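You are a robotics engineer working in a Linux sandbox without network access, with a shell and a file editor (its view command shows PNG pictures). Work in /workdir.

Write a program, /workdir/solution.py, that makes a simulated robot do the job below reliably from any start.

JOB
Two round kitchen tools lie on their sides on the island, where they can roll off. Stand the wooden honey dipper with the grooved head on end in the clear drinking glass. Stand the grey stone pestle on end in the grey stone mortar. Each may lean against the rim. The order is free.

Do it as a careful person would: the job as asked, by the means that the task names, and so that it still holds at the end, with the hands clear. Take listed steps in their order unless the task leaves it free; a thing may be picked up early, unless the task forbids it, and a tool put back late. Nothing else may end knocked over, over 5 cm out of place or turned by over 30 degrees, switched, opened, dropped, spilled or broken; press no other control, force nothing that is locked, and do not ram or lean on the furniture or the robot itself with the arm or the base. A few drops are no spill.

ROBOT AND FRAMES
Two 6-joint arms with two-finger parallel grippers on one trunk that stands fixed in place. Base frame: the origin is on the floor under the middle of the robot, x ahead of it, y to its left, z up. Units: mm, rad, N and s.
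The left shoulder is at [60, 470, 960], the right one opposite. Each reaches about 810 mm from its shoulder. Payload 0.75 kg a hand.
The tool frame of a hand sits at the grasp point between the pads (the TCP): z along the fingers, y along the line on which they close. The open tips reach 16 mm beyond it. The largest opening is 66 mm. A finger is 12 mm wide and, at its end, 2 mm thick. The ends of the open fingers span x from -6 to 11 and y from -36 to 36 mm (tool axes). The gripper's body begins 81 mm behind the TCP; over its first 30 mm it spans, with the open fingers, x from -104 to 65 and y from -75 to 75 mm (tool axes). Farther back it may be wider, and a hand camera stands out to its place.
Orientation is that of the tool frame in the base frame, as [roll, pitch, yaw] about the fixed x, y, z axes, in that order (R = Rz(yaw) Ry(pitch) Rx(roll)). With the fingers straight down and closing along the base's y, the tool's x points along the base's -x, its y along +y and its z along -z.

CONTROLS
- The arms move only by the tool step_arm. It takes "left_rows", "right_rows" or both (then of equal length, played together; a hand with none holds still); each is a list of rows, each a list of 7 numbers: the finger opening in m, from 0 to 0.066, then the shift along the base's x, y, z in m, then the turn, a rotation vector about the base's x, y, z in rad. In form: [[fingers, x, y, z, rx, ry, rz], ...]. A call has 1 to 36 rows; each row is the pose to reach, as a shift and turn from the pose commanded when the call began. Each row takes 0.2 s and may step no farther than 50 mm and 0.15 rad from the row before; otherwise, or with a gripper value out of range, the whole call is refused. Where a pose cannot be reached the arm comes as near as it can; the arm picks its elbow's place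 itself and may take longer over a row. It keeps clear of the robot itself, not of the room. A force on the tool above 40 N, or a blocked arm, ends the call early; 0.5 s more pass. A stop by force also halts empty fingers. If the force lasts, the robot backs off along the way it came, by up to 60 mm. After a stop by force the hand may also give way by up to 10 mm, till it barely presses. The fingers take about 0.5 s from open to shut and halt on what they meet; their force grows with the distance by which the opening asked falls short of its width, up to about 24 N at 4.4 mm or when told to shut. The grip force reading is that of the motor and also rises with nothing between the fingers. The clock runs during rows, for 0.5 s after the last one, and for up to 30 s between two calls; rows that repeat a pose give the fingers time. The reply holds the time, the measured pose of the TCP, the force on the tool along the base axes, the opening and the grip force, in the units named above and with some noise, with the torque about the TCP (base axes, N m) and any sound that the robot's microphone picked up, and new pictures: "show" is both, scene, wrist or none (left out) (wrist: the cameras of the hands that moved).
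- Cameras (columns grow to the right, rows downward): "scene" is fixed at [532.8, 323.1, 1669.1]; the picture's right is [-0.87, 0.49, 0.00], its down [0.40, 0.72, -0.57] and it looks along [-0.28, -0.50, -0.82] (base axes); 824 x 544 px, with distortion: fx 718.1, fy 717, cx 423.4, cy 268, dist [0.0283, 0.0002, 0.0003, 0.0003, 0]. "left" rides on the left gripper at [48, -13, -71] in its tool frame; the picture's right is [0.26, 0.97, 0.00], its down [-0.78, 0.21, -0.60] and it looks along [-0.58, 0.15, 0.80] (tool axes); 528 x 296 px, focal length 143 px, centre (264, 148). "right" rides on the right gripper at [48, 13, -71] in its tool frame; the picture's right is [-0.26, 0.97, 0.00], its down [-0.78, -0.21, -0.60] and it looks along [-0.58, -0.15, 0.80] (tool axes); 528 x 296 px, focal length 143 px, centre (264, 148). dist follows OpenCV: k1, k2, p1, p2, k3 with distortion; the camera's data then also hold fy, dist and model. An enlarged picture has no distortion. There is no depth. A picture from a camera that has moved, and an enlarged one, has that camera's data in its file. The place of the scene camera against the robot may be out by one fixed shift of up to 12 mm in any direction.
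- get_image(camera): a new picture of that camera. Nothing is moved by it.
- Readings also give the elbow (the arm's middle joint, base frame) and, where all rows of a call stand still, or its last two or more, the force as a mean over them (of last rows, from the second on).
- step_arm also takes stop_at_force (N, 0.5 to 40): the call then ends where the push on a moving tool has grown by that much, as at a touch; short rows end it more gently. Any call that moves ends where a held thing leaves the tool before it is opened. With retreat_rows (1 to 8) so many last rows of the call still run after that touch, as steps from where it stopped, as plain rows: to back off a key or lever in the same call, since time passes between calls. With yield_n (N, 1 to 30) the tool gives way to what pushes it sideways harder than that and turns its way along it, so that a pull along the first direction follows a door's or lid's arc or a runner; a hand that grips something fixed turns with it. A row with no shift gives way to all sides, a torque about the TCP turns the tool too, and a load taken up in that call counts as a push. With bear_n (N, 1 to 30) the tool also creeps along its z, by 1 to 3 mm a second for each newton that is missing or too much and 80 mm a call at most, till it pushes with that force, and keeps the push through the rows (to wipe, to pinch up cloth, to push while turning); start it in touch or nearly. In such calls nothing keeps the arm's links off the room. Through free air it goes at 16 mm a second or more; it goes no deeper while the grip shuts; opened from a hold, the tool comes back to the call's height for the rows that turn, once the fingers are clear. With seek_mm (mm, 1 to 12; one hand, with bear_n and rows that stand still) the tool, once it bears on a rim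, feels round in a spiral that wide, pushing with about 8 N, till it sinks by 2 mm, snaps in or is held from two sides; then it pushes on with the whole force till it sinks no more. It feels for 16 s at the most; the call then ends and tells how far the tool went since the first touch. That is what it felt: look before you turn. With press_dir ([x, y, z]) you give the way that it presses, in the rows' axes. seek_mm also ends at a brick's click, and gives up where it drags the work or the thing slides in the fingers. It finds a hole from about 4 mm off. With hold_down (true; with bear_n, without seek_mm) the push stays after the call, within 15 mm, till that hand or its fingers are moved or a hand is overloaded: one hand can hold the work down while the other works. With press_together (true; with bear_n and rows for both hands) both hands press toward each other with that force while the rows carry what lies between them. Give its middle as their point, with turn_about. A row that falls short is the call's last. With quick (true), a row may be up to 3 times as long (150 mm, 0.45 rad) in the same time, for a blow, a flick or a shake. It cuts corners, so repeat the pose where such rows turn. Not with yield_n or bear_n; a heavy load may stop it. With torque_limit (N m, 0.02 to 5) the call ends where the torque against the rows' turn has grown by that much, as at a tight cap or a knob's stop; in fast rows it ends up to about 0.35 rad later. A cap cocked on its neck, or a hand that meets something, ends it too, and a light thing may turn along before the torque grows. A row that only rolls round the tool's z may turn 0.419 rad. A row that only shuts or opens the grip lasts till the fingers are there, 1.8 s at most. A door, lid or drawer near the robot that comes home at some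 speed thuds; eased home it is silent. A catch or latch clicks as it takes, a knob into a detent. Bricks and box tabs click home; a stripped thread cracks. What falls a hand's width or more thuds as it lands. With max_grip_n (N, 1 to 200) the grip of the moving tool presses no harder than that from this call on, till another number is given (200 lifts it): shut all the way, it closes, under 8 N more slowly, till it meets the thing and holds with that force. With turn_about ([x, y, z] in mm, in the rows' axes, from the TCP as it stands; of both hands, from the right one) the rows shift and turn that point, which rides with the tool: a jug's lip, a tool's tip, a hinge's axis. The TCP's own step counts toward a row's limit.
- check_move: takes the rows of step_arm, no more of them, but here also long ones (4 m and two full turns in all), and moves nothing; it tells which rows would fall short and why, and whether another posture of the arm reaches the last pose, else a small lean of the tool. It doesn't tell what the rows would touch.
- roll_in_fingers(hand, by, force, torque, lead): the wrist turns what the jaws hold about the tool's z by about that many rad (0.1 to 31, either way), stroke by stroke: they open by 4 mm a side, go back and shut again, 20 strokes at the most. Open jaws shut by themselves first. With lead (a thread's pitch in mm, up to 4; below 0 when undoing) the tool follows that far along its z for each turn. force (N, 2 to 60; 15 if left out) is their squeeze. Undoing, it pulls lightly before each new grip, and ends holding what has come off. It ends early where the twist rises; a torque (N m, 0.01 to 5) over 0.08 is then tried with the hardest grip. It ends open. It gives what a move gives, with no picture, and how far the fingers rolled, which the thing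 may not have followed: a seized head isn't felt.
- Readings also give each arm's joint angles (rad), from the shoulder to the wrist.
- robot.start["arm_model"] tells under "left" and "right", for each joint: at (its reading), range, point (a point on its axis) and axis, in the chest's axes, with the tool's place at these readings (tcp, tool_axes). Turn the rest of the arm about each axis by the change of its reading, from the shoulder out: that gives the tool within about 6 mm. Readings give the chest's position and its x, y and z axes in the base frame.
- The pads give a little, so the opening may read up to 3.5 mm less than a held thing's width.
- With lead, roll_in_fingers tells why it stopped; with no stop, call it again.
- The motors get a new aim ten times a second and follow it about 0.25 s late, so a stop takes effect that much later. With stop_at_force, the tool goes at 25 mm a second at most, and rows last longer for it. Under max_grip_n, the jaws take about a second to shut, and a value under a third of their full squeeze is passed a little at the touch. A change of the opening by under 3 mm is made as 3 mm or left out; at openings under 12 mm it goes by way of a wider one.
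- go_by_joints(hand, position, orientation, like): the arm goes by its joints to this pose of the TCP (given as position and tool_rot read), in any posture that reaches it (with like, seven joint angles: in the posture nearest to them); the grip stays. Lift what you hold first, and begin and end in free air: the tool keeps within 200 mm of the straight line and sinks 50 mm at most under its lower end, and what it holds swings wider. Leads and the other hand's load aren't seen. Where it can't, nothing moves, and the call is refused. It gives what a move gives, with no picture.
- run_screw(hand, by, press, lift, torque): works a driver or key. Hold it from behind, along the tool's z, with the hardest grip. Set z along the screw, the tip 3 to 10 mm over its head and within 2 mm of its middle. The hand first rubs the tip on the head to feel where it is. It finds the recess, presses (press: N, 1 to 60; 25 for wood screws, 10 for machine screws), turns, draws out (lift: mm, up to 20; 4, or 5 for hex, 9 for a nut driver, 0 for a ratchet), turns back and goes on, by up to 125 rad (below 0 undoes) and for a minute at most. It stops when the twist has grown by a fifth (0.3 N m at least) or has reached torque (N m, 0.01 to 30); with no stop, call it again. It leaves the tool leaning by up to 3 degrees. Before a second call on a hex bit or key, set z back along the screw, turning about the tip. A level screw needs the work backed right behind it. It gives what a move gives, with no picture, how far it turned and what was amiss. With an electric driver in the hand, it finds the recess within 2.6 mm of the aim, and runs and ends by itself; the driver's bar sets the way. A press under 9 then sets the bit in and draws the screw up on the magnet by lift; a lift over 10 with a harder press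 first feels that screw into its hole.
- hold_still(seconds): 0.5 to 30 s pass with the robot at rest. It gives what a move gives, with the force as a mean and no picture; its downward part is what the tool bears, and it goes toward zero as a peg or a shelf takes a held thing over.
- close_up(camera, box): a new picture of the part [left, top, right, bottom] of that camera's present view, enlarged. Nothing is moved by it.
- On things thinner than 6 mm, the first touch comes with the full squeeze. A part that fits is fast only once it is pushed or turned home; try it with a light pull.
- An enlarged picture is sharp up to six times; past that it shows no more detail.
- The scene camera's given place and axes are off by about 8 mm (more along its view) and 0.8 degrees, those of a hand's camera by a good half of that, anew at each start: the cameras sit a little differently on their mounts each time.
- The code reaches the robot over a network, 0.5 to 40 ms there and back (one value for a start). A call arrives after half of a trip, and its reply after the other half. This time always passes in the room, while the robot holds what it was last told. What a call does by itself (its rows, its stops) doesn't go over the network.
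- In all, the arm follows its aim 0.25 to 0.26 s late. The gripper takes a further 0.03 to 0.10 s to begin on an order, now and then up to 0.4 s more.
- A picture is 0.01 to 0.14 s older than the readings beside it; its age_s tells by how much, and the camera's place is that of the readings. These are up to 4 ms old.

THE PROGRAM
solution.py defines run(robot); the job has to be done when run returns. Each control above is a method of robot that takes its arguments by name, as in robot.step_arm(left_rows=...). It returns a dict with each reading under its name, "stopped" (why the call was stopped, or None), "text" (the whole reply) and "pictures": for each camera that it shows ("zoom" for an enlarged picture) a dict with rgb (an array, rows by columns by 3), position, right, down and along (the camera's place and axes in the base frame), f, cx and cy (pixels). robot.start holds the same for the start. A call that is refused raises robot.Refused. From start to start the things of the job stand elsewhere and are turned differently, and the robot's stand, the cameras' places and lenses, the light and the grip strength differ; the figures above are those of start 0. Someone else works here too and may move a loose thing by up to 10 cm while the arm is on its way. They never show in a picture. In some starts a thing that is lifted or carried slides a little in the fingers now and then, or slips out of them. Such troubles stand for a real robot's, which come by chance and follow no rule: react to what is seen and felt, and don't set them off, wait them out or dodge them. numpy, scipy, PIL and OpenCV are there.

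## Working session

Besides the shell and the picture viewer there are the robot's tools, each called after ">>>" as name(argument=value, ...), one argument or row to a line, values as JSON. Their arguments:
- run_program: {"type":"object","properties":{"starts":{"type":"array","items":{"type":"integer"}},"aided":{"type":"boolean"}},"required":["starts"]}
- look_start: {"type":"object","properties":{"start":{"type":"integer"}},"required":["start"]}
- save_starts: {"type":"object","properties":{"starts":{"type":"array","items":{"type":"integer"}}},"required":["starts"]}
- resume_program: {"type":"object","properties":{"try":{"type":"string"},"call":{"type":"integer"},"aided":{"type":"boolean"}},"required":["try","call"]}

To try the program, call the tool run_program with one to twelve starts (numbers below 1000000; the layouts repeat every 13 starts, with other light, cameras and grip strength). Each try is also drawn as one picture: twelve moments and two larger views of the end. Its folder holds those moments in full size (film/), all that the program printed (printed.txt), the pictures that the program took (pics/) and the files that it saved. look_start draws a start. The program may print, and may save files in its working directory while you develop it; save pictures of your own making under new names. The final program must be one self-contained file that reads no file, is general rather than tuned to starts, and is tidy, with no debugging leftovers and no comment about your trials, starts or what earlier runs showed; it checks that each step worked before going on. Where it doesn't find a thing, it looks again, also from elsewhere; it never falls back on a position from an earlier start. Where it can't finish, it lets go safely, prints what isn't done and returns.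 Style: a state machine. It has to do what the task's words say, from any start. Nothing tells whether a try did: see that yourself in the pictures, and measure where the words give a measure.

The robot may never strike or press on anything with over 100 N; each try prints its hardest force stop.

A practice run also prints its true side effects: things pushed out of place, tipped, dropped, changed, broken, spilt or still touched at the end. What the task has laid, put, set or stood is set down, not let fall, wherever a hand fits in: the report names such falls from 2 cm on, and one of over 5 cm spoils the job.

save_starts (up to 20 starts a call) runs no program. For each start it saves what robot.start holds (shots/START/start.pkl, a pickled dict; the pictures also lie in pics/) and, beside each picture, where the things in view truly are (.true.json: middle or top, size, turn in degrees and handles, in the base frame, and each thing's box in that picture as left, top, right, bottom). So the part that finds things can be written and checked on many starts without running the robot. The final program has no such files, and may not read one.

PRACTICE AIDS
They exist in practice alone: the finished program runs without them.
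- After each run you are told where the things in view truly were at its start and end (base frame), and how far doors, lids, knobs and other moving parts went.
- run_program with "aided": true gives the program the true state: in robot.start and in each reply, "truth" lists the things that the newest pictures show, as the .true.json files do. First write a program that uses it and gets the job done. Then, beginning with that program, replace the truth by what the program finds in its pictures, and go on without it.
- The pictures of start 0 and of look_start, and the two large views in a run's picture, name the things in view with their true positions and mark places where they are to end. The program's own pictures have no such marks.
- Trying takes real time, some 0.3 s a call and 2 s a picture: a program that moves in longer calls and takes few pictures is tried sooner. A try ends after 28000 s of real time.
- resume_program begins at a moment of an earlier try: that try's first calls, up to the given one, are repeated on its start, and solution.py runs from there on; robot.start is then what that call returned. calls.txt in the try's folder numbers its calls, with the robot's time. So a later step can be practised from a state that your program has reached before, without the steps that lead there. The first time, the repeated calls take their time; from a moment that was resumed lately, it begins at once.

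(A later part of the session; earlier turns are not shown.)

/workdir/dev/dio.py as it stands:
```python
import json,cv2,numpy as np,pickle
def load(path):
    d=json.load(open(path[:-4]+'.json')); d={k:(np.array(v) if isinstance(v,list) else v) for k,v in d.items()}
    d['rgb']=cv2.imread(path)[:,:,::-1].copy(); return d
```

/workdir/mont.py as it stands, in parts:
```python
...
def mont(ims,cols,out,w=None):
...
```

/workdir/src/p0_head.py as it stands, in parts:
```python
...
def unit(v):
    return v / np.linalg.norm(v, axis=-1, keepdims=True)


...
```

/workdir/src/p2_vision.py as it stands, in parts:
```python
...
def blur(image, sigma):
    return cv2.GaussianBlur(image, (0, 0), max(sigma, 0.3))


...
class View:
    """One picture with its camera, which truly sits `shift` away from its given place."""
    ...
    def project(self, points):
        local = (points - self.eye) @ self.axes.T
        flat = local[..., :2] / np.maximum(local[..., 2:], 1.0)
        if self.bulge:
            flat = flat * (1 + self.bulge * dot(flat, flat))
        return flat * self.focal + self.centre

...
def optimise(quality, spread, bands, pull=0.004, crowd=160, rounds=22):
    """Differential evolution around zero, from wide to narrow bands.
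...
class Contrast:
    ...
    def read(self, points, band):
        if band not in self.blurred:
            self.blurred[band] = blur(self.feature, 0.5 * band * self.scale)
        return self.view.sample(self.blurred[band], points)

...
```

```bash
cd /workdir; cat src/p2_vision.py; cat t5.py
```

```text
# ---------------------------------------------------------------- vision

MAP_STEP = 2.0
MAP_X = np.arange(170.0, 800.0, MAP_STEP)
MAP_Y = np.arange(-640.0, 600.0, MAP_STEP)
ISLAND_FROM = 240.0
SEEN = 0.55


def blur(image, sigma):
    return cv2.GaussianBlur(image, (0, 0), max(sigma, 0.3))


def ramp(value, low, high):
    return np.clip((value - low) / (high - low), 0.0, 1.0)


def disc(diameter):
    size = int(diameter) | 1
    return cv2.getStructuringElement(cv2.MORPH_ELLIPSE, (size, size))


class View:
    """One picture with its camera, which truly sits `shift` away from its given place."""

    def __init__(self, picture, shift=0.0):
        self.rgb = np.asarray(picture["rgb"], np.float32)
        self.eye = np.asarray(picture["position"], float) + shift
        self.axes = np.array([picture[k] for k in ("right", "down", "along")], float)
        self.focal = np.array([picture["f"], picture.get("fy", picture["f"])], float)
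        self.centre = np.array([picture["cx"], picture["cy"]], float) - 0.5
        self.bulge = picture.get("dist", [0.0])[0]
        self.size = np.array(self.rgb.shape[1::-1])

    def project(self, points):
        local = (points - self.eye) @ self.axes.T
        flat = local[..., :2] / np.maximum(local[..., 2:], 1.0)
        if self.bulge:
            flat = flat * (1 + self.bulge * dot(flat, flat))
        return flat * self.focal + self.centre

    def shows(self, points):
        pixels = self.project(points)
        return ((pixels > 1) & (pixels < self.size - 2)).all(axis=-1)

    def scale(self, point):
        """Pixels per mm at a point."""
        return self.focal[0] / max((point - self.eye) @ self.axes[2], 40.0)

    def sample(self, image, points, outside=np.nan):
        pixels = np.clip(self.project(points), -9, 9999).astype(np.float32)
        return cv2.remap(image, pixels, None, cv2.INTER_LINEAR, borderValue=(outside,) * 4)

    def from_above(self, image, height):
        """The image laid on the map grid, at a height over the island."""
        return self.sample(image, vec(MAP_X[:, None], MAP_Y, TABLE + height), outside=0.0)

    @cached_property
    def balanced(self):
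        """Colours relative to the white of the island's top."""
        pixels = self.rgb[::3, ::3].reshape(-1, 3)
        pale = pixels.min(axis=1)
        return self.rgb / np.maximum(np.median(pixels[pale >= np.percentile(pale, 82)], axis=0), 1)

    @cached_property
    def light(self):
        return self.balanced.mean(axis=2)

    @cached_property
    def colourful(self):
        smooth = blur(self.balanced, 0.8)
        return np.ptp(smooth, axis=2) / (smooth.max(axis=2) + smooth.min(axis=2) + 0.25)

    @cached_property
    def wood(self):
        r, g, b = cv2.split(blur(self.balanced, 0.5))
        hue = (g - b) / np.maximum(r - b, 0.01)
        return (np.sqrt(ramp((r - b) / (r + b + 0.25), 0.02, 0.36))
                * ramp(hue, 0.15, 0.35) * ramp(hue, 1.3, 1.0))

    def speckle(self, scale):
        """Grey texture as fine as the pestle's, running in all directions."""
        fine = max(0.55, 0.25 * scale)
        image = blur(np.log(self.light + 0.12), fine)
        image = image - blur(image, 3 * fine)
        gx, gy = np.gradient(image)
        xx, xy, yy = (blur(m, max(1.2, 0.7 * scale)) for m in (gx * gx, gx * gy, gy * gy))
        least = (xx + yy) / 2 - np.sqrt(((xx - yy) / 2) ** 2 + xy ** 2)
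        energy = np.sqrt(np.maximum(least, 0)) * fine
        grain = np.percentile(energy[self.light > 0.6], 25)
        full = max(np.percentile(energy, 97), 6 * grain, 0.006)
        return ramp(energy, 1.5 * grain, 0.7 * full) * ramp(self.colourful, 0.22, 0.12)

    def dark_lines(self, scale):
        """Lines as thin as the glass's rim, darker than both their sides."""
        around = cv2.morphologyEx(blur(self.light, 0.5), cv2.MORPH_CLOSE, disc(max(5, 6 * scale)))
        return np.sqrt(ramp((around - blur(self.light, 0.5)) / (around + 0.1), 0.03, 0.5))


def optimise(quality, spread, bands, pull=0.004, crowd=160, rounds=22):
    """Differential evolution around zero, from wide to narrow bands.

    quality(offsets, band) gives rows of outline contrasts (NaN where unseen). Returns the best
    offsets and the share of their outline that the picture bears out."""
    rng = np.random.default_rng(0)
    spread = np.asarray(spread, float)

    def merit(z, band):
        contrast = quality(z * spread, band)
        seen = np.isfinite(contrast).sum(axis=1) + 0.15 * contrast.shape[1]
        return np.nansum(np.tanh(2 * contrast), axis=1) / seen - pull * (z * z).sum(axis=1)

    z = rng.normal(size=(12 * crowd, len(spread)))
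    z[0] = 0.0
    z = z[np.argsort(-merit(z, bands[0]))[:crowd]]
    for band in bands:
        z[crowd // 2:] += rng.normal(size=z[crowd // 2:].shape) * 0.08
        merits = merit(z, band)
        for _ in range(rounds):
            leaders = z[np.argsort(-merits)[rng.integers(crowd // 6, size=crowd)]]
            trial = z + 0.5 * (leaders - z) + 0.7 * (rng.permutation(z) - rng.permutation(z))
            gained = merit(trial, band)
            better = gained > merits
            z[better], merits[better] = trial[better], gained[better]
        order = np.argsort(-merits)
        z = z[order]
    best = z[:1] * spread
    contrast = quality(best, bands[-2])[0]
    return best[0], np.sum(contrast > 0.15) / (np.isfinite(contrast).sum() + 0.08 * len(contrast))


class Contrast:
    """Reads how much more of a feature lies just inside an outline than just outside."""

    def __init__(self, view, feature, near):
        self.view, self.feature, self.scale, self.blurred = view, feature, view.scale(near), {}

    def read(self, points, band):
        if band not in self.blurred:
            self.blurred[band] = blur(self.feature, 0.5 * band * self.scale)
        return self.view.sample(self.blurred[band], points)

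    def across(self, points, normals, band, room=np.inf):
        step = max(band, 0.8 / self.scale)
        return (self.read(points - normals * np.minimum(step, room), band)
                - self.read(points + normals * step, band))


def rod_outline(rod, line, eye):
    """Points of the rods' silhouettes, their outward normals, and the radius at each."""
    first, last = rod.profile[0][0], rod.profile[-1][0]
    along = np.concatenate([np.linspace(first, last, 22), np.linspace(first + 3, 40, 6)])
    cap = np.linspace(-1.25, 1.25, 10)
    s = np.concatenate([along, along, np.full(10, first), np.full(10, last)])
    angle = np.concatenate([np.full(28, np.pi / 2), np.full(28, -np.pi / 2), cap + np.pi, cap])
    centres = line.tip[:, None] + s[:, None] * line.axis[:, None]
    sight = unit(centres - eye)
    side = unit(np.cross(line.axis[:, None], sight))
    normals = np.cos(angle)[:, None] * np.cross(sight, side) + np.sin(angle)[:, None] * side
    radii = rod.radius(s)[:, None]
    return centres + radii * normals, normals, radii


def fit_rod(view, rod, place, spread, hidden=None, widest=6.0):
    """Fits place(*offsets), a Line, to the rod's outline; hidden(points) masks what is covered."""
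    near = place(*np.zeros(len(spread))).at(rod.length * 0.6)
    feature = view.wood if rod.wooden else view.speckle(view.scale(near))
    contrast = Contrast(view, feature, near)

    def quality(offsets, band):
        points, normals, radii = rod_outline(rod, place(*offsets.T), view.eye)
        values = contrast.across(points, normals, band, radii)
        return values if hidden is None else np.where(hidden(points), np.nan, values)

    bands = (widest, 2.0, 0.8) if rod.wooden else (widest, 3.0, 1.5)
    offsets, support = optimise(quality, spread, bands)
    return place(*offsets), support


def fit_lying(view, rod, line, spread, hidden=None):
    """Refines a lying rod; spread is for its place, yaw, height and pitch."""
    (x, y, _), yaw = line.at(rod.length / 2), bearing(-line.axis)
    return fit_rod(view, rod, lambda dx, dy, dyaw, rise, pitch:
                   lying(rod, x + dx, y + dy, yaw + dyaw, rise, pitch),
                   (spread[0], *spread), hidden)


def fit_pot(view, pot, place, spread, hidden=None):
    """Refines the middle of a pot's rim: a dark line for the glass, a far edge for the mortar."""
    middle = vec(place[0], place[1], TABLE + pot.height)
    arc = np.pi if pot.clear else 1.85
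    normals = level(bearing(middle - view.eye) + np.linspace(-arc, arc, 72, endpoint=False))
    feature = view.dark_lines(view.scale(middle)) if pot.clear else ramp(view.light, 1.0, 0.3)
    contrast = Contrast(view, feature, middle)

    def quality(offsets, band):
        radius = pot.radius - (1.2 if pot.clear else 0.0) + offsets[:, 2, None, None]
        points = (middle + offsets * [1, 1, 0])[:, None] + radius * normals
        if pot.clear:
            sides = (contrast.read(points + normals * side * (2 * band + 3), band) for side in (-1, 1))
            values = (contrast.read(points, band) - sum(sides) / 2) * max(1.0, band / 1.5)
        else:
            values = contrast.across(points, normals, band)
        return values if hidden is None else np.where(hidden(points), np.nan, values)

    offsets, support = optimise(quality, (spread, spread, 1.0), (5.0, 2.0, 1.0), crowd=90)
    return middle + offsets * [1, 1, 0], support


def peaks(score, count):
    """The map places of the highest separate peaks, with their cells."""
    score = np.where(MAP_X[:, None] > ISLAND_FROM, score, -1.0).astype(np.float32)
    found = []
    for _ in range(count):
        i, j = np.unravel_index(score.argmax(), score.shape)
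        found.append((MAP_X[i], MAP_Y[j], (i, j)))
        cv2.circle(score, (int(j), int(i)), int(60 / MAP_STEP), -1.0, -1)
    return found


def match(image, mask):
    return cv2.filter2D(image, -1, (mask / mask.sum()).astype(np.float32))


def template_grid():
    steps = np.arange(-100, 101, MAP_STEP)
    return np.meshgrid(steps, steps, indexing="ij")


def stone_map(view, height):
    light = view.from_above(view.light, height)
    white = blur(cv2.dilate(blur(light, 2.0), np.ones((61, 61))), 15.0)
    shade = light / (white + 0.05)
    return (ramp(shade, 0.9, 0.55) * ramp(view.from_above(view.colourful, height), 0.2, 0.1),
            ramp(shade, 0.55, 0.8) * ramp(light, 0.4, 0.6))


def guess_rods(view, rod, count=3):
    """Likely places of a lying rod anywhere in the picture, best first."""
    height = rod.head[1] * 0.8
    stone, marble = stone_map(view, height)
    feature = view.from_above(view.wood, height) if rod.wooden else stone
    gx, gy = template_grid()
    yaws = np.linspace(-np.pi, np.pi, 48, endpoint=False)
    scores = []
    for yaw in yaws:
        s = rod.length / 2 - gx * np.cos(yaw) - gy * np.sin(yaw)
        core = np.clip(s, rod.profile[0][0], rod.profile[-1][0])
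        side = gy * np.cos(yaw) - gx * np.sin(yaw)
        gap = np.hypot(s - core, side) - rod.radius(core)
        border = (gap > 4) & (gap < 16)
        halves = np.minimum(match(feature, (gap < 0) & (s < 50)), match(feature, (gap < 0) & (s > 50)))
        flanks = np.maximum(match(feature, border & (side > 0)), match(feature, border & (side < 0)))
        scores.append(halves - 0.35 * flanks - 0.5 * match(feature, border) + 0.3 * match(marble, border))
    best = np.argmax(scores, axis=0)
    return [lying(rod, x, y, yaws[best[cell]]) for x, y, cell in peaks(np.max(scores, axis=0), count)]


def guess_pots(view, pot, count=3):
    """Likely places of a pot anywhere in the picture, best first."""
    stone, marble = stone_map(view, pot.height)
    gap = np.hypot(*template_grid()) - pot.radius
    if pot.clear:
        lines = view.from_above(view.dark_lines(view.scale(vec(450, 0, TABLE))), pot.height)
        score = (match(lines, abs(gap + 1) < 1.6) - 0.7 * match(lines, abs(abs(gap) - 9) < 4)
                 + 0.3 * match(marble, gap < -5))
    else:
        light = view.from_above(view.light, pot.height)
        rough = ramp(blur(abs(light - blur(light, 2.0)), 2.0) / (blur(light, 2.0) + 0.1), 0.01, 0.06)
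        score = match(stone * rough, gap < 0) - 0.6 * match(stone * rough, abs(gap - 12) < 8)
    return [vec(x, y, TABLE + pot.height) for x, y, _ in peaks(score, count)]


import sys,time; sys.path.insert(0,'dev')
from dio import *; from layouts import layout
exec(open('src/p0_head.py').read()+open('src/p2_vision.py').read())
for s in range(60):
    d=pickle.load(open(f'shots/{s}/start.pkl','rb')); v=View(d['pictures']['scene']); o=layout(s); t=time.time(); out=[]
    for rod in RODS:
        g=guess_rods(v,rod); e=[np.linalg.norm((l.at(rod.length/2)-o[rod.name][0])[:2]) for l in g]; k=int(np.argmin(e))
        dy=np.degrees(wrap(bearing(-g[k].axis)-np.radians(o[rod.name][1])))
        if k or e[k]>30 or abs(dy)>12: out.append(f'{rod.name} k{k} e{e[k]:.0f} dy{dy:.0f}')
    for pot,n in((GLASS,'tumbler'),(MORTAR,'mortar')):
        g=guess_pots(v,pot); e=[np.linalg.norm((l-o[n][0])[:2]) for l in g]; k=int(np.argmin(e))
        if k or e[k]>30: out.append(f'{n} k{k} e{e[k]:.0f}')
    if out or s==0: print(s,out,round(time.time()-t,1))
```

```bash
cd /workdir; cat dev/kin.py dev/plan.py dev/e3.py dev/dio.py dev/layouts.py mont.py
```

```text
import pickle, time
import numpy as np, cv2
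from scipy.spatial.transform import Rotation as Rot
UP=np.array([0,0,1.])
def unit(v): return np.asarray(v,float)/np.linalg.norm(v)
def rot(axis,a): return Rot.from_rotvec(unit(axis)*a).as_matrix()
def Rx(a): return rot([1,0,0],a)
def Ry(a): return rot([0,1,0],a)
def Rz(a): return rot([0,0,1],a)
SH={'left':np.array([60,470,960.]),'right':np.array([60,-470,960.])}
L1,L2,L3,OFF=305.9,300.,199.7,0.1974
LO=np.array([-3.054,-1.815,0.035,-3.054,-1.83,-3.054]);HI=np.array([3.054,1.221,3.106,3.054,2.199,3.054])
T0=Ry(np.pi/2)
def fk(h,q):
    B=Rz(q[0]); F=B@Ry(q[1]+q[2]-np.pi/2)
    e=SH[h]+B@Ry(q[1]+OFF)@[0,0,L1]; w=e+F@[L2,0,0]
    R=F@Rx(q[3])@Ry(q[4])@Rx(q[5])@T0
    return w+R[:,2]*L3,R
def ik(h,p,R):
    w=p-R[:,2]*L3-SH[h]; r=np.hypot(w[0],w[1]); d=np.hypot(r,w[2])
    if d>L1+L2-1: return None
    q0=np.arctan2(w[1],w[0]); el=np.arctan2(w[2],r)
    a1=np.arccos((L1**2+d*d-L2**2)/(2*L1*d)); a2=np.arccos((L2**2+d*d-L1**2)/(2*L2*d))
    q1=np.pi/2-el-a1-OFF; q2=np.pi/2-(el-a2)-q1
    M=(Rz(q0)@Ry(q1+q2-np.pi/2)).T@R@T0.T
    return np.array([q0,q1,q2,np.arctan2(M[1,0],-M[2,0]),np.arccos(np.clip(M[0,0],-1,1)),np.arctan2(M[0,1],M[0,2])])
def joints(h,j):
    s=-1 if h=='left' else 1
    return np.array([s*j[0],j[1],j[3],s*j[4],j[5],s*j[6]])
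def down(yaw): return np.array([[np.cos(yaw),np.sin(yaw),0],[np.sin(yaw),-np.cos(yaw),0],[0,0,-1]]).T
class Bot:
    def __init__(s,robot):
        s.r=robot; s.st=dict(robot.start); s.log=[]; s.grip={'left':.066,'right':.066}; s.truth=robot.start.get('truth')
    def call(s,name,**kw):
        r=getattr(s.r,name)(**kw)
        s.st.update({k:v for k,v in r.items() if k!='pictures'})
        s.log.append((name,{k:v for k,v in kw.items()},{k:v for k,v in r.items() if k not in('pictures','text')}))
        if r.get('stopped'): print('STOP',r['stopped'])
        return r
    def pose(s,h): return np.array(s.st[h+'_position']),Rot.from_euler('xyz',s.st[h+'_tool_rot']).as_matrix()
    def q(s,h): return joints(h,s.st[h+'_joint angles'])
    def play(s,h,poses,grip=None,**kw):
        if grip is not None: s.grip[h]=grip
        p0,R0=s.pose(h)
        for i in range(0,len(poses),36):
            rows=[[s.grip[h],*((p-p0)/1000),*Rot.from_matrix(R@R0.T).as_rotvec()] for p,R in poses[i:i+36]]
            r=s.call('step_arm',**{h+'_rows':[[float(x) for x in w] for w in rows]},**kw)
            p0,R0=poses[i:i+36][-1]
            if r['stopped']: break
        return r
    def line(s,h,p,R=None,step=20,turn=.1,**kw):
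        p0,R0=s.pose(h); R=R0 if R is None else R; p=np.array(p,float)
        v=Rot.from_matrix(R@R0.T).as_rotvec()
        n=max(1,int(np.ceil(max(np.linalg.norm(p-p0)/step,np.linalg.norm(v)/turn))))
        return s.play(h,[(p0+(p-p0)*t,Rot.from_rotvec(v*t).as_matrix()@R0) for t in np.arange(1,n+1)/n],**kw)
    def swing(s,h,p,R,**kw):
        qa=s.q(h); qb=ik(h,np.array(p,float),R); assert qb is not None and (qb>LO).all() and (qb<HI).all(),qb
        pa,Ra=s.pose(h); qa2=ik(h,pa,Ra); qa2=qa+(qa2-qa+np.pi)%(2*np.pi)-np.pi
        fine=[fk(h,qa2+(qb-qa2)*t) for t in np.linspace(0,1,61)]
        m=max(max(np.linalg.norm(a[0]-b[0])/35,np.linalg.norm(Rot.from_matrix(a[1]@b[1].T).as_rotvec())/.13) for a,b in zip(fine,fine[1:]))
        n=int(np.ceil(m*60))
        R_=np.array
        return s.play(h,[fk(h,qa2+(qb-qa2)*t) for t in np.arange(1,n+1)/n],**kw)
    def show(s,h,tag=''):
        st=s.st; print(tag,st['time_s'],h,st[h+'_position'],st[h+'_tool_rot'],'F',st[h+'_force'],'open',st[h+'_opening'],st[h+'_grip_force'])
    def zoom(s,cam,P,half):
        c=s.call('get_image',camera=cam)['pictures'][cam] if cam!='scene' else s.r.start['pictures']['scene']
        d=np.array(P)-c['position']; z=d@c['along']; u=c['cx']+c['f']*(d@c['right'])/z; v=c['cy']+c['f']*(d@c['down'])/z; k=half*c['f']/z
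        H,W=c['rgb'].shape[:2]
        return s.call('close_up',camera=cam,box=[int(max(0,u-k)),int(max(0,v-k)),int(min(W,u+k)),int(min(H,v+k))])
    def thing(s,n):
        for t in s.st['truth']:
            if t['name']==n and 'centre' in t: return t
    def save(s): pickle.dump(s.log,open('log.pkl','wb'))
TABLE=900.
TOOLS={'honey dipper':dict(length=140,axis_z=12,home='tumbler',grips=(105,115),radius=12,span=.045),
       'pestle':dict(length=151,axis_z=19,home='mortar',grips=(105,115),radius=19.5,span=.066)}
POTS={'tumbler':dict(r=40,h=92,floor=12),'mortar':dict(r=65,h=90,floor=24)}
def hand_balls(gap):
    b=[]
    for s in(-1,1):
        g=gap/2
        b+=[(x,s*(g+y),z,r) for x,y,z,r in[(-3,1,14,2),(6,1,14,2),(-5,3,0,5),(7,3,0,5),(-10,6,-18,7),(11,6,-18,7),(-13,10,-38,10),(14,10,-38,10),(-16,14,-58,13),(16,14,-58,13)]]
    b+=[(x,y,-96,15) for x in(-16,16) for y in(-62,-40,-20,0,20,40,62)]
    b+=[(57,y,-81,13) for y in(-15,15)]+[(38,0,-88,15)]
    b+=[(x,y,z,18) for x,z in((-72,-122),(-101,-120),(-100,-137)) for y in(-8,8)]
    b+=[(0,0,z,38) for z in(-135,-170,-200)]
    return np.array(b,float)
def clear(P,r,pots):
    d=np.full(len(P),1e3)
    for c,R,top in pots:
        a=np.hypot(P[:,0]-c[0],P[:,1]-c[1])-R; z=P[:,2]-top
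        d=np.minimum(d,np.where((a>0)&(z>0),np.hypot(a,z),np.maximum(a,z)))
    return d-r
def margin(q):
    if q is None: return -1
    return min((q-LO).min(),(HI-q).min(),q[4]-.15,q[2]-.25)
def grasp_pose(T,c,yaw,s,phi,psi):
    a=np.array([np.cos(yaw),np.sin(yaw),0]); R=down(yaw)@Rx(psi)@Ry(phi)
    if R[:,2]@a<0: R=down(yaw)@Rx(psi)@Ry(-phi)
    g=np.array([c[0],c[1],TABLE+T['axis_z']])+a*(T['length']/2-s)
    z0=(TABLE+20-g[2])/-R[2,2]
    return g-R[:,2]*z0,R,z0
def place_pose(pot,c,s,phi,z0,head,lean,off):
    h=np.array([np.cos(head),np.sin(head),0]); a=-(np.cos(lean)*UP+np.sin(lean)*h)
    n=np.cos(lean)*h-np.sin(lean)*UP
    z=a*np.sin(phi)+n*np.cos(phi); x=a*np.cos(phi)-n*np.sin(phi)
    tip=np.array([c[0],c[1],TABLE+pot['floor']])+h*off
    return tip-a*s-z*z0,np.array([x,np.cross(z,x),z]).T
def plan(name,c,yaw,pc,pots,hands=('left','right')):
    T=TOOLS[name]; pot=POTS[T['home']]; best=[]
    B=hand_balls(T['span']*1000); high=B[:,2]<-30
    for hand in hands:
      for s in T['grips']:
        for phi in np.radians([0,10,20,28]):
            bp=None
            z0=grasp_pose(T,c,yaw,s,phi,0)[2]
            base=np.arctan2(*(np.array(pc[:2])-SH[hand][:2])[::-1])
            for dh in np.radians([-50,-25,0,25,50]):
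                for lean in np.radians([12,20]):
                    p,R=place_pose(pot,pc,s,phi,z0,base+dh,lean,0)
                    m=min(margin(ik(hand,p,R)),margin(ik(hand,p+UP*110,R)))
                    if m<.05: continue
                    cl=clear(p+B[:,:3]@R.T,B[:,3],pots).min()
                    sc=min(cl,22)-abs(dh)*3-lean*5+min(m,.3)*10
                    if bp is None or sc>bp[0]: bp=(sc,cl,base+dh,lean,p,R)
            if bp is None: continue
            for psi in np.radians([0,-10,10,-20,20]):
                p,R,z0=grasp_pose(T,c,yaw,s,phi,psi)
                m=min(margin(ik(hand,p,R)),margin(ik(hand,p+UP*110,R)))
                if m<.03: continue
                W=p+B[:,:3]@R.T
                cl=min(clear(W,B[:,3],pots).min(),(W[high,2]-B[high,3]-TABLE).min())
                sc=min(cl,22)+min(m,.3)*20-abs(psi)*20+bp[0]-(s-105)*.2
                best.append(dict(score=sc,hand=hand,s=s,phi=phi,psi=psi,z0=z0,p=p,R=R,cl=cl,m=m,pcl=bp[1],head=bp[2],lean=bp[3],pp=bp[4],pR=bp[5]))
    return max(best,key=lambda d:d['score']) if best else None
def brief(g): return g and {k:(round(float(v),2) if not isinstance(v,str) else v) for k,v in g.items() if not isinstance(v,np.ndarray)}
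def run(robot):
    b=Bot(robot)
    o={n:b.thing(n) for n in list(TOOLS)+list(POTS)}
    pots=[(o[n]['centre'],POTS[n]['r'],900+POTS[n]['h']) for n in POTS]
    key=int(o['honey dipper']['centre'][1])
    VAR={33:(0,0,0,0),85:(10,18,8,12),64:(18,18,15,12),-10:(25,12,20,6),-18:(0,22,0,16),40:(14,24,10,18)}[key]
    for h in SH: b.swing(h,[280,450*np.sign(SH[h][1]),1170],down(np.pi))
    def rep(tag,n,h,pc):
        b.call('get_image',camera='scene'); t=b.thing(n)
        if t: print('#',n[:4],tag,np.array(t['centre'])-[pc[0],pc[1],0],t['yaw'],t['tilt'],t['foot_top_z'],b.st[h+'_force'])
    for i,n in enumerate(['pestle','honey dipper']):
        T=TOOLS[n]; pc=o[T['home']]['centre']; g=plan(n,o[n]['centre'],np.radians(o[n]['yaw']),pc,pots); h=g['hand']
        lean,off=VAR[2*i:2*i+2]; print('#',n,lean,off,brief(g))
        pp,pR=place_pose(POTS[T['home']],pc,g['s'],g['phi'],g['z0'],g['head'],np.radians(lean),0)
        hv=np.array([np.cos(g['head']),np.sin(g['head']),0])
        b.swing(h,g['p']+UP*110,g['R'],grip=T['span'])
        b.line(h,g['p']+UP*50,g['R'],show='wrist')
        b.line(h,g['p']+UP*15,g['R'])
        p,R=b.pose(h)
        b.play(h,[(p-UP*2*i,R) for i in range(1,20)],stop_at_force=6); b.show(h,'  down')
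        p,R=b.pose(h)
        b.play(h,[(p+UP*4,R)]+[(p+UP*4,R)]*3,grip=0,show='wrist'); b.show(h,'shut')
        b.line(h,g['p']+UP*130,g['R'])
        b.swing(h,pp+UP*105,pR,show='both')
        b.line(h,pp+UP*50,pR)
        b.line(h,pp+UP*15+hv*off,pR); rep('in',n,h,pc)
        p,R=b.pose(h)
        b.play(h,[(p-UP*2*i,R) for i in range(1,16)],stop_at_force=4); rep('down',n,h,pc)
        p,R=b.pose(h); w=b.st[h+'_opening']/1000
        b.play(h,[(p,R)]*3,grip=w+.004); rep('open1',n,h,pc)
        b.play(h,[(p,R)]*3,grip=w+.016,show='wrist'); rep('open2',n,h,pc)
        b.line(h,p-R[:,2]*70+UP*20,R)
        b.line(h,p-R[:,2]*70+UP*120,R)
        b.swing(h,[280,450*np.sign(SH[h][1]),1170],down(np.pi),grip=.066); 
        b.call('hold_still',seconds=10);rep('park',n,h,pc)
        b.zoom('scene',pp-UP*40,100)
    b.save()
import json,cv2,numpy as np,pickle
def load(path):
    d=json.load(open(path[:-4]+'.json')); d={k:(np.array(v) if isinstance(v,list) else v) for k,v in d.items()}
    d['rgb']=cv2.imread(path)[:,:,::-1].copy(); return d
import json
def layout(s):
    o={}
    for c in ['scene','left','right']:
      for ss in (s%13,s%13+13):
        try: t=json.load(open(f'/workdir/shots/{ss}/pics/000_{c}.true.json'))
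        except: continue
        for th in t['things']:
            if 'centre' in th and th['name'] in('honey dipper','pestle','mortar','tumbler'): o[th['name']]=(th['centre'],th['yaw'])
    return o
import sys,cv2,numpy as np
def mont(ims,cols,out,w=None):
    ims=[cv2.imread(i) if isinstance(i,str) else i for i in ims]
    if w: ims=[cv2.resize(i,(w,int(i.shape[0]*w/i.shape[1])),interpolation=cv2.INTER_AREA if w<i.shape[1] else cv2.INTER_CUBIC) for i in ims]
    H=max(i.shape[0] for i in ims);W=max(i.shape[1] for i in ims)
    rows=(len(ims)+cols-1)//cols
    g=np.zeros((rows*H,cols*W,3),np.uint8)
    for k,i in enumerate(ims):
        g[k//cols*H:k//cols*H+i.shape[0],k%cols*W:k%cols*W+i.shape[1]]=i
    cv2.imwrite(out,g)
if __name__=='__main__':
    mont(sys.argv[4:],int(sys.argv[2]),sys.argv[1],int(sys.argv[3]) or None)
```

```bash
cd /workdir; ls runs; ls runs/005_start0 runs/005_start0/pics | head -80; ls runs/002_start0/pics | head -40
```

```text
002_start0
003_start5
004_start2
005_start0
005_start1
005_start2
005_start4
005_start5
005_start6
runs/005_start0:
calls.txt
film
film.png
log.pkl
pics
printed.txt
solution.py

runs/005_start0/pics:
000_left.json
000_left.png
000_right.json
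000_right.png
000_scene.json
000_scene.png
005_right.json
005_right.png
009_right.json
009_right.png
012_right.json
012_right.png
012_scene.json
012_scene.png
015_scene.json
015_scene.png
017_scene.json
017_scene.png
019_scene.json
019_scene.png
020_right.json
020_right.png
021_scene.json
021_scene.png
028_scene.json
028_scene.png
029_zoom.json
029_zoom.png
031_right.json
031_right.png
035_right.json
035_right.png
038_right.json
038_right.png
038_scene.json
038_scene.png
041_scene.json
041_scene.png
043_scene.json
043_scene.png
045_scene.json
045_scene.png
046_right.json
046_right.png
047_scene.json
047_scene.png
054_scene.json
054_scene.png
055_zoom.json
055_zoom.png
000_left.json
000_left.png
000_right.json
000_right.png
000_scene.json
000_scene.png
001_zoom.json
001_zoom.png
002_zoom.json
002_zoom.png
003_zoom.json
003_zoom.png
004_zoom.json
004_zoom.png
005_zoom.json
005_zoom.png
006_zoom.json
006_zoom.png
007_left.json
007_left.png
007_right.json
007_right.png
007_scene.json
007_scene.png
010_left.json
010_left.png
010_right.json
010_right.png
010_scene.json
010_scene.png
```

View /workdir/start0/pics/000_scene.png

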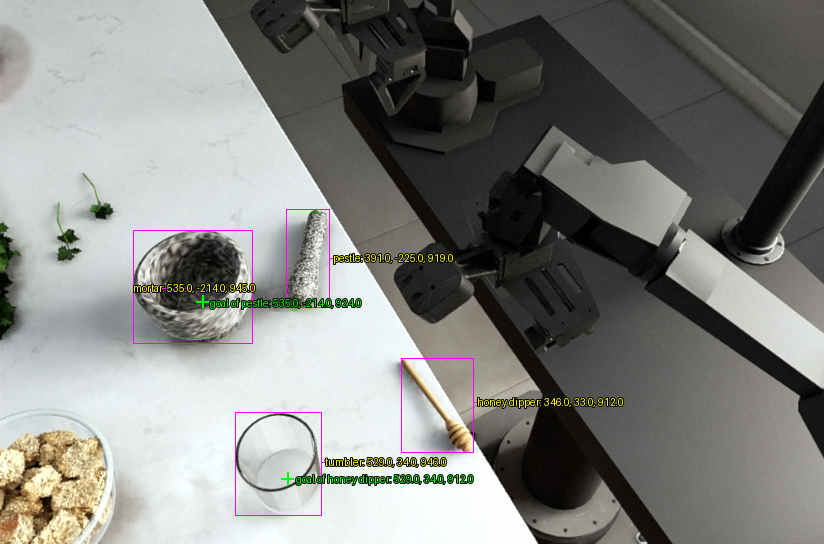

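```bash
cd /workdir; python mont.py pics/m.png 3 528 runs/005_start0/pics/{005,009,012,020,031,035,038,046}_right.png runs/005_start0/pics/000_left.png; python - <<'E'
import pickle
l=pickle.load(open('runs/005_start0/log.pkl','rb'))
for i,(n,k,r) in enumerate(l[:14]): print(i+1,n,[x for x in k],r.get('time_s'),r.get('right_position'),r.get('right_opening'),[t['name'] for t in r.get('truth',[])][:8])
print(l[4][2].keys())
E
cat runs/005_start0/pics/005_right.json; cat runs/005_start0/pics/029_zoom.json
```

```text
1 step_arm ['left_rows'] 3.5 [279.8, -218.2, 1162.7] 65.9 ['honey dipper', 'tumbler', 'pestle', 'mortar', 'mortar', 'tumbler']
2 step_arm ['right_rows'] 5.7 [283.8, -449.8, 1169.3] 65.9 ['honey dipper', 'tumbler', 'pestle', 'mortar', 'mortar', 'parsley sprig']
3 step_arm ['right_rows'] 10.0 [367.9, -253.6, 1035.2] 65.9 ['honey dipper', 'tumbler', 'pestle', 'mortar', 'mortar', 'parsley sprig', 'tumbler', 'parsley sprig']
4 step_arm ['right_rows', 'show'] 11.3 [374.0, -249.2, 970.6] 65.9 ['honey dipper', 'tumbler', 'pestle', 'mortar', 'mortar', 'parsley sprig', 'tumbler', 'parsley sprig']
5 step_arm ['right_rows'] 12.2 [376.0, -250.2, 936.6] 65.9 ['honey dipper', 'tumbler', 'pestle', 'mortar', 'mortar', 'parsley sprig', 'tumbler', 'parsley sprig']
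6 step_arm ['right_rows', 'stop_at_force'] 13.4 [375.6, -251.0, 935.4] 65.9 ['honey dipper', 'tumbler', 'pestle', 'mortar', 'mortar', 'parsley sprig', 'tumbler', 'parsley sprig']
7 step_arm ['right_rows', 'show'] 14.7 [373.7, -250.6, 937.6] 0.0 ['honey dipper', 'tumbler', 'pestle', 'mortar', 'mortar', 'parsley sprig', 'tumbler', 'parsley sprig']
8 step_arm ['right_rows'] 16.4 [378.0, -247.9, 1041.9] 0.0 ['honey dipper', 'tumbler', 'pestle', 'mortar', 'mortar', 'parsley sprig', 'tumbler', 'parsley sprig']
9 step_arm ['right_rows', 'show'] 21.6 [532.3, -217.3, 1142.2] 0.0 ['honey dipper', 'tumbler', 'pestle', 'mortar', 'mortar', 'piece of bread', 'piece of bread', 'piece of bread']
10 step_arm ['right_rows'] 22.9 [535.7, -213.7, 1088.3] 0.0 ['honey dipper', 'tumbler', 'pestle', 'mortar', 'mortar', 'piece of bread', 'piece of bread', 'piece of bread']
11 step_arm ['right_rows'] 24.0 [534.3, -213.6, 1044.1] 0.0 ['honey dipper', 'tumbler', 'pestle', 'mortar', 'mortar', 'piece of bread', 'piece of bread', 'piece of bread']
12 get_image ['camera'] None None None ['honey dipper', 'tumbler', 'pestle', 'mortar', 'mortar', 'piece of bread', 'piece of bread', 'piece of bread']
13 step_arm ['right_rows', 'stop_at_force'] 27.5 [532.9, -213.4, 1013.1] 0.0 ['honey dipper', 'tumbler', 'pestle', 'mortar', 'mortar', 'piece of bread', 'piece of bread', 'piece of bread']
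14 get_image ['camera'] None None None ['honey dipper', 'tumbler', 'pestle', 'mortar', 'mortar', 'piece of bread', 'piece of bread', 'piece of bread']
dict_keys(['stopped', 'time_s', 'left_position', 'left_tool_rot', 'left_force', 'left_torque', 'left_opening', 'left_grip_force', 'left_joint angles', 'left_elbow', 'right_position', 'right_tool_rot', 'right_force', 'right_torque', 'right_opening', 'right_grip_force', 'right_joint angles', 'right_elbow', "right joints allow a turn about the tool's z of", 'chest position', 'chest axes', 'truth'])
{"position": [390.5, -248.5, 1056.0], "right": [0.6891, -0.7142, -0.1227], "down": [-0.6951, -0.6993, 0.1667], "along": [-0.2049, -0.0297, -0.9783], "f": 143.3, "cx": 264.0, "cy": 148.0, "age_s": 0.023}{"position": [532.8, 323.1, 1669.1], "right": [-0.8737, 0.4865, 0.0], "down": [0.3992, 0.7169, -0.5715], "along": [-0.278, -0.4994, -0.8206], "f": 2240.7, "cx": 1124.9, "cy": 262.1, "age_s": 0.064}
```

View /workdir/pics/m.png

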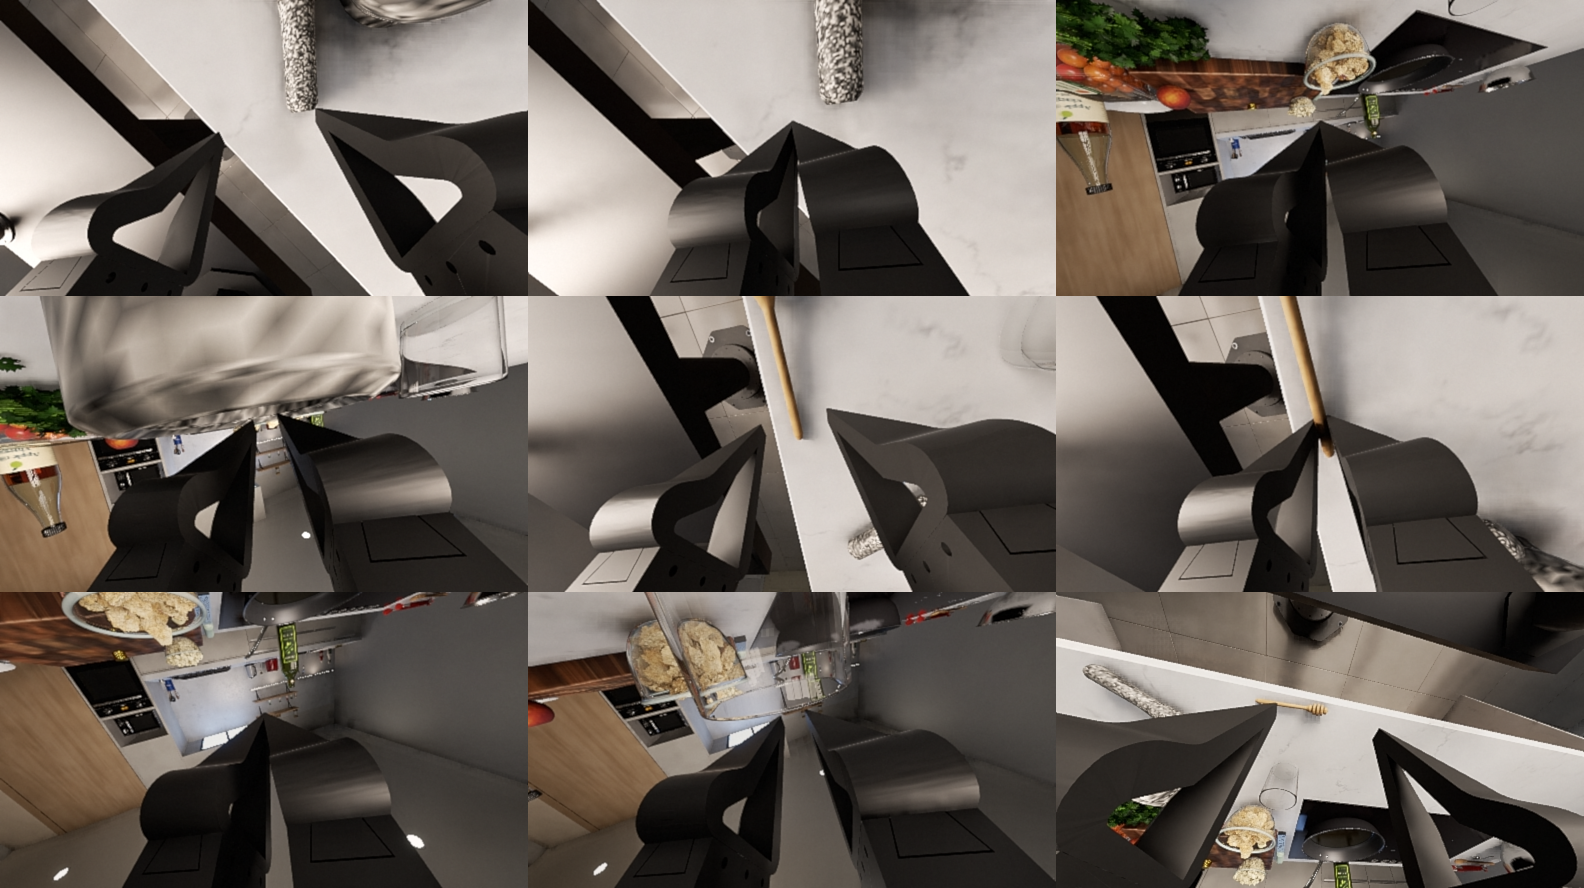

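```bash
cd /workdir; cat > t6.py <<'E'
import sys,time; sys.path.insert(0,'dev')
from dio import *; from mont import mont
exec(open('src/p0_head.py').read()+open('src/p2_vision.py').read())
from scipy.optimize import least_squares
def edges(m,g):
    out=[]
    for sg in(-1,1):
        P=np.array([(28,g+m[0],-55+m[1]),(7+m[2],g+2+m[3],16),(7+m[2],g,16),(-6+m[4],g,16),(-27+m[5],g+m[6],-50)])*[1,sg,1]
        for a,b,ts in((0,1,np.linspace(.45,.98,12)),(2,3,np.linspace(.1,.9,4)),(3,4,np.linspace(.02,.8,14))):
            for t in ts: out.append((P[a]+(P[b]-P[a])*t,P[a]+(P[b]-P[a])*(t+.01),sg))
    return np.array([o[0] for o in out]),np.array([o[1] for o in out]),np.array([o[2] for o in out])
data=[]
for s in range(60):
    d=pickle.load(open(f'shots/{s}/start.pkl','rb'))
    for h in('left','right'):
        v=View(d['pictures'][h]); p=np.array(d[h+'_position']); R=Rotation.from_euler('xyz',d[h+'_tool_rot']).as_matrix()
        data.append((s,h,v,p,R,d[h+'_opening']/2,blur(np.log(v.light+.1),.8)))
def px(e,m,sh):
    s,h,v,p,R,g,L=e; A,B,sg=edges(m,g)
    a=v.project(p+(A-sh)@R.T); b=v.project(p+(B-sh)@R.T); t=unit(b-a); n=np.stack([t[:,1],-t[:,0]],1)*-sg[:,None]
    return a,n
def rd(L,a): return cv2.remap(L,a.astype(np.float32),None,cv2.INTER_LINEAR,borderMode=cv2.BORDER_REPLICATE)
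m=np.array([18,0,0,0,0,0,2.]); S=np.zeros((120,3))
def coarse(e,m):
    s,h,v,p,R,g,L=e; A,B,sg=edges(m,g); _,n=px(e,m,0)
    def q(o,band):
        a=v.project(p+(A-o[:,None])@R.T); Lb=blur(L,band*.5)
        c=rd(Lb,a+n*band)-rd(Lb,a-n*band); return np.maximum(c,-.3*c)*.7
    return optimise(q,(4,4,4),(5,2.5,1.2),crowd=60,rounds=12)
for it in range(3):
    res=[coarse(e,m) for e in data]; S=np.array([r[0] for r in res]); sup=np.array([r[1] for r in res])
    obs=[]
    for e,sh in zip(data,S):
        a,n=px(e,m,sh); ks=np.arange(-4,4.01,.25); pr=a[:,None]+n[:,None]*ks[None,:,None]
        c=rd(e[6],pr+n[:,None]*.7)-rd(e[6],pr-n[:,None]*.7); k=c.argmax(1); obs.append((a+n*ks[k][:,None],n,(c.max(1)>.2)&(k>0)&(k<len(ks)-1)))
    def r(x):
        m=x[:7]; S=x[7:].reshape(-1,3); o=[]
        for e,sh,(a,n,w) in zip(data,S,obs): o.append(((px(e,m,sh)[0]-a)*n).sum(1)*w); 
        return np.concatenate(o+[S.ravel()/4*.7,S.mean(0)*10,(m-[18,0,0,0,0,0,2])*.3])
    import scipy.sparse as sp
    J=sp.lil_matrix((120*60+360+3+7,367)); J[:,:7]=1
    for i in range(120): J[i*60:i*60+60,7+3*i:10+3*i]=1
    for i in range(360): J[7200+i,7+i]=1
    def r2(x): o=r(x); o[7560:7563]=0; return o
    x=least_squares(r2,np.r_[m,S.ravel()],loss='soft_l1',jac_sparsity=J,max_nfev=12).x
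    m=x[:7]; S2=x[7:].reshape(-1,3); print(m.round(1),'mean',S2[::2].mean(0).round(1),S2[1::2].mean(0).round(1),'sd',S2.std(0).round(1),'rms',np.sqrt((r(x)[:7200]**2).mean()).round(2),'sup',np.percentile(sup,[0,5,50]).round(2),'d',np.percentile(np.linalg.norm(S2-S,axis=1),[50,90,100]).round(1))
ims=[]
for i in list(np.argsort(sup)[:6])+[0,1,2,3,4,5]:
    e=data[i]; im=cv2.resize(e[2].rgb.astype(np.uint8)[:,:,::-1],None,fx=2,fy=2); a,n=px(e,m,S[i])
    for u in a: cv2.circle(im,tuple((u*2+.5).round().astype(int)),1,(0,0,255),-1)
    ims.append(im[130:520,260:800])
mont(ims,3,'pics/m.png')
E
time python t6.py
```

```text
[33.  -8.1  2.6  1.8  3.9  1.5  5.9] mean [-0.2  1.1  5.8] [-0.  -0.8  7.9] sd [3.4 3.2 4.3] rms 0.73 sup [0.59 0.62 0.77] d [5.7 7.3 8.9]
[ 40.6 -18.5   1.9   1.6   5.7   2.7   6.4] mean [0.3 0.6 2.1] [ 1.1 -0.4  2.4] sd [3.6 3.2 4.8] rms 0.56 sup [0.76 0.82 0.9 ] d [3.9 4.6 5.2]
[ 42.7 -22.2   1.6   1.2   5.7   3.    6.3] mean [0.2 0.6 1.1] [ 1.  -0.4  1.2] sd [3.7 3.2 4.8] rms 0.48 sup [0.77 0.85 0.9 ] d [0.5 0.9 1.2]
real	0m30.982s
user	0m26.997s
sys	0m1.442s
```

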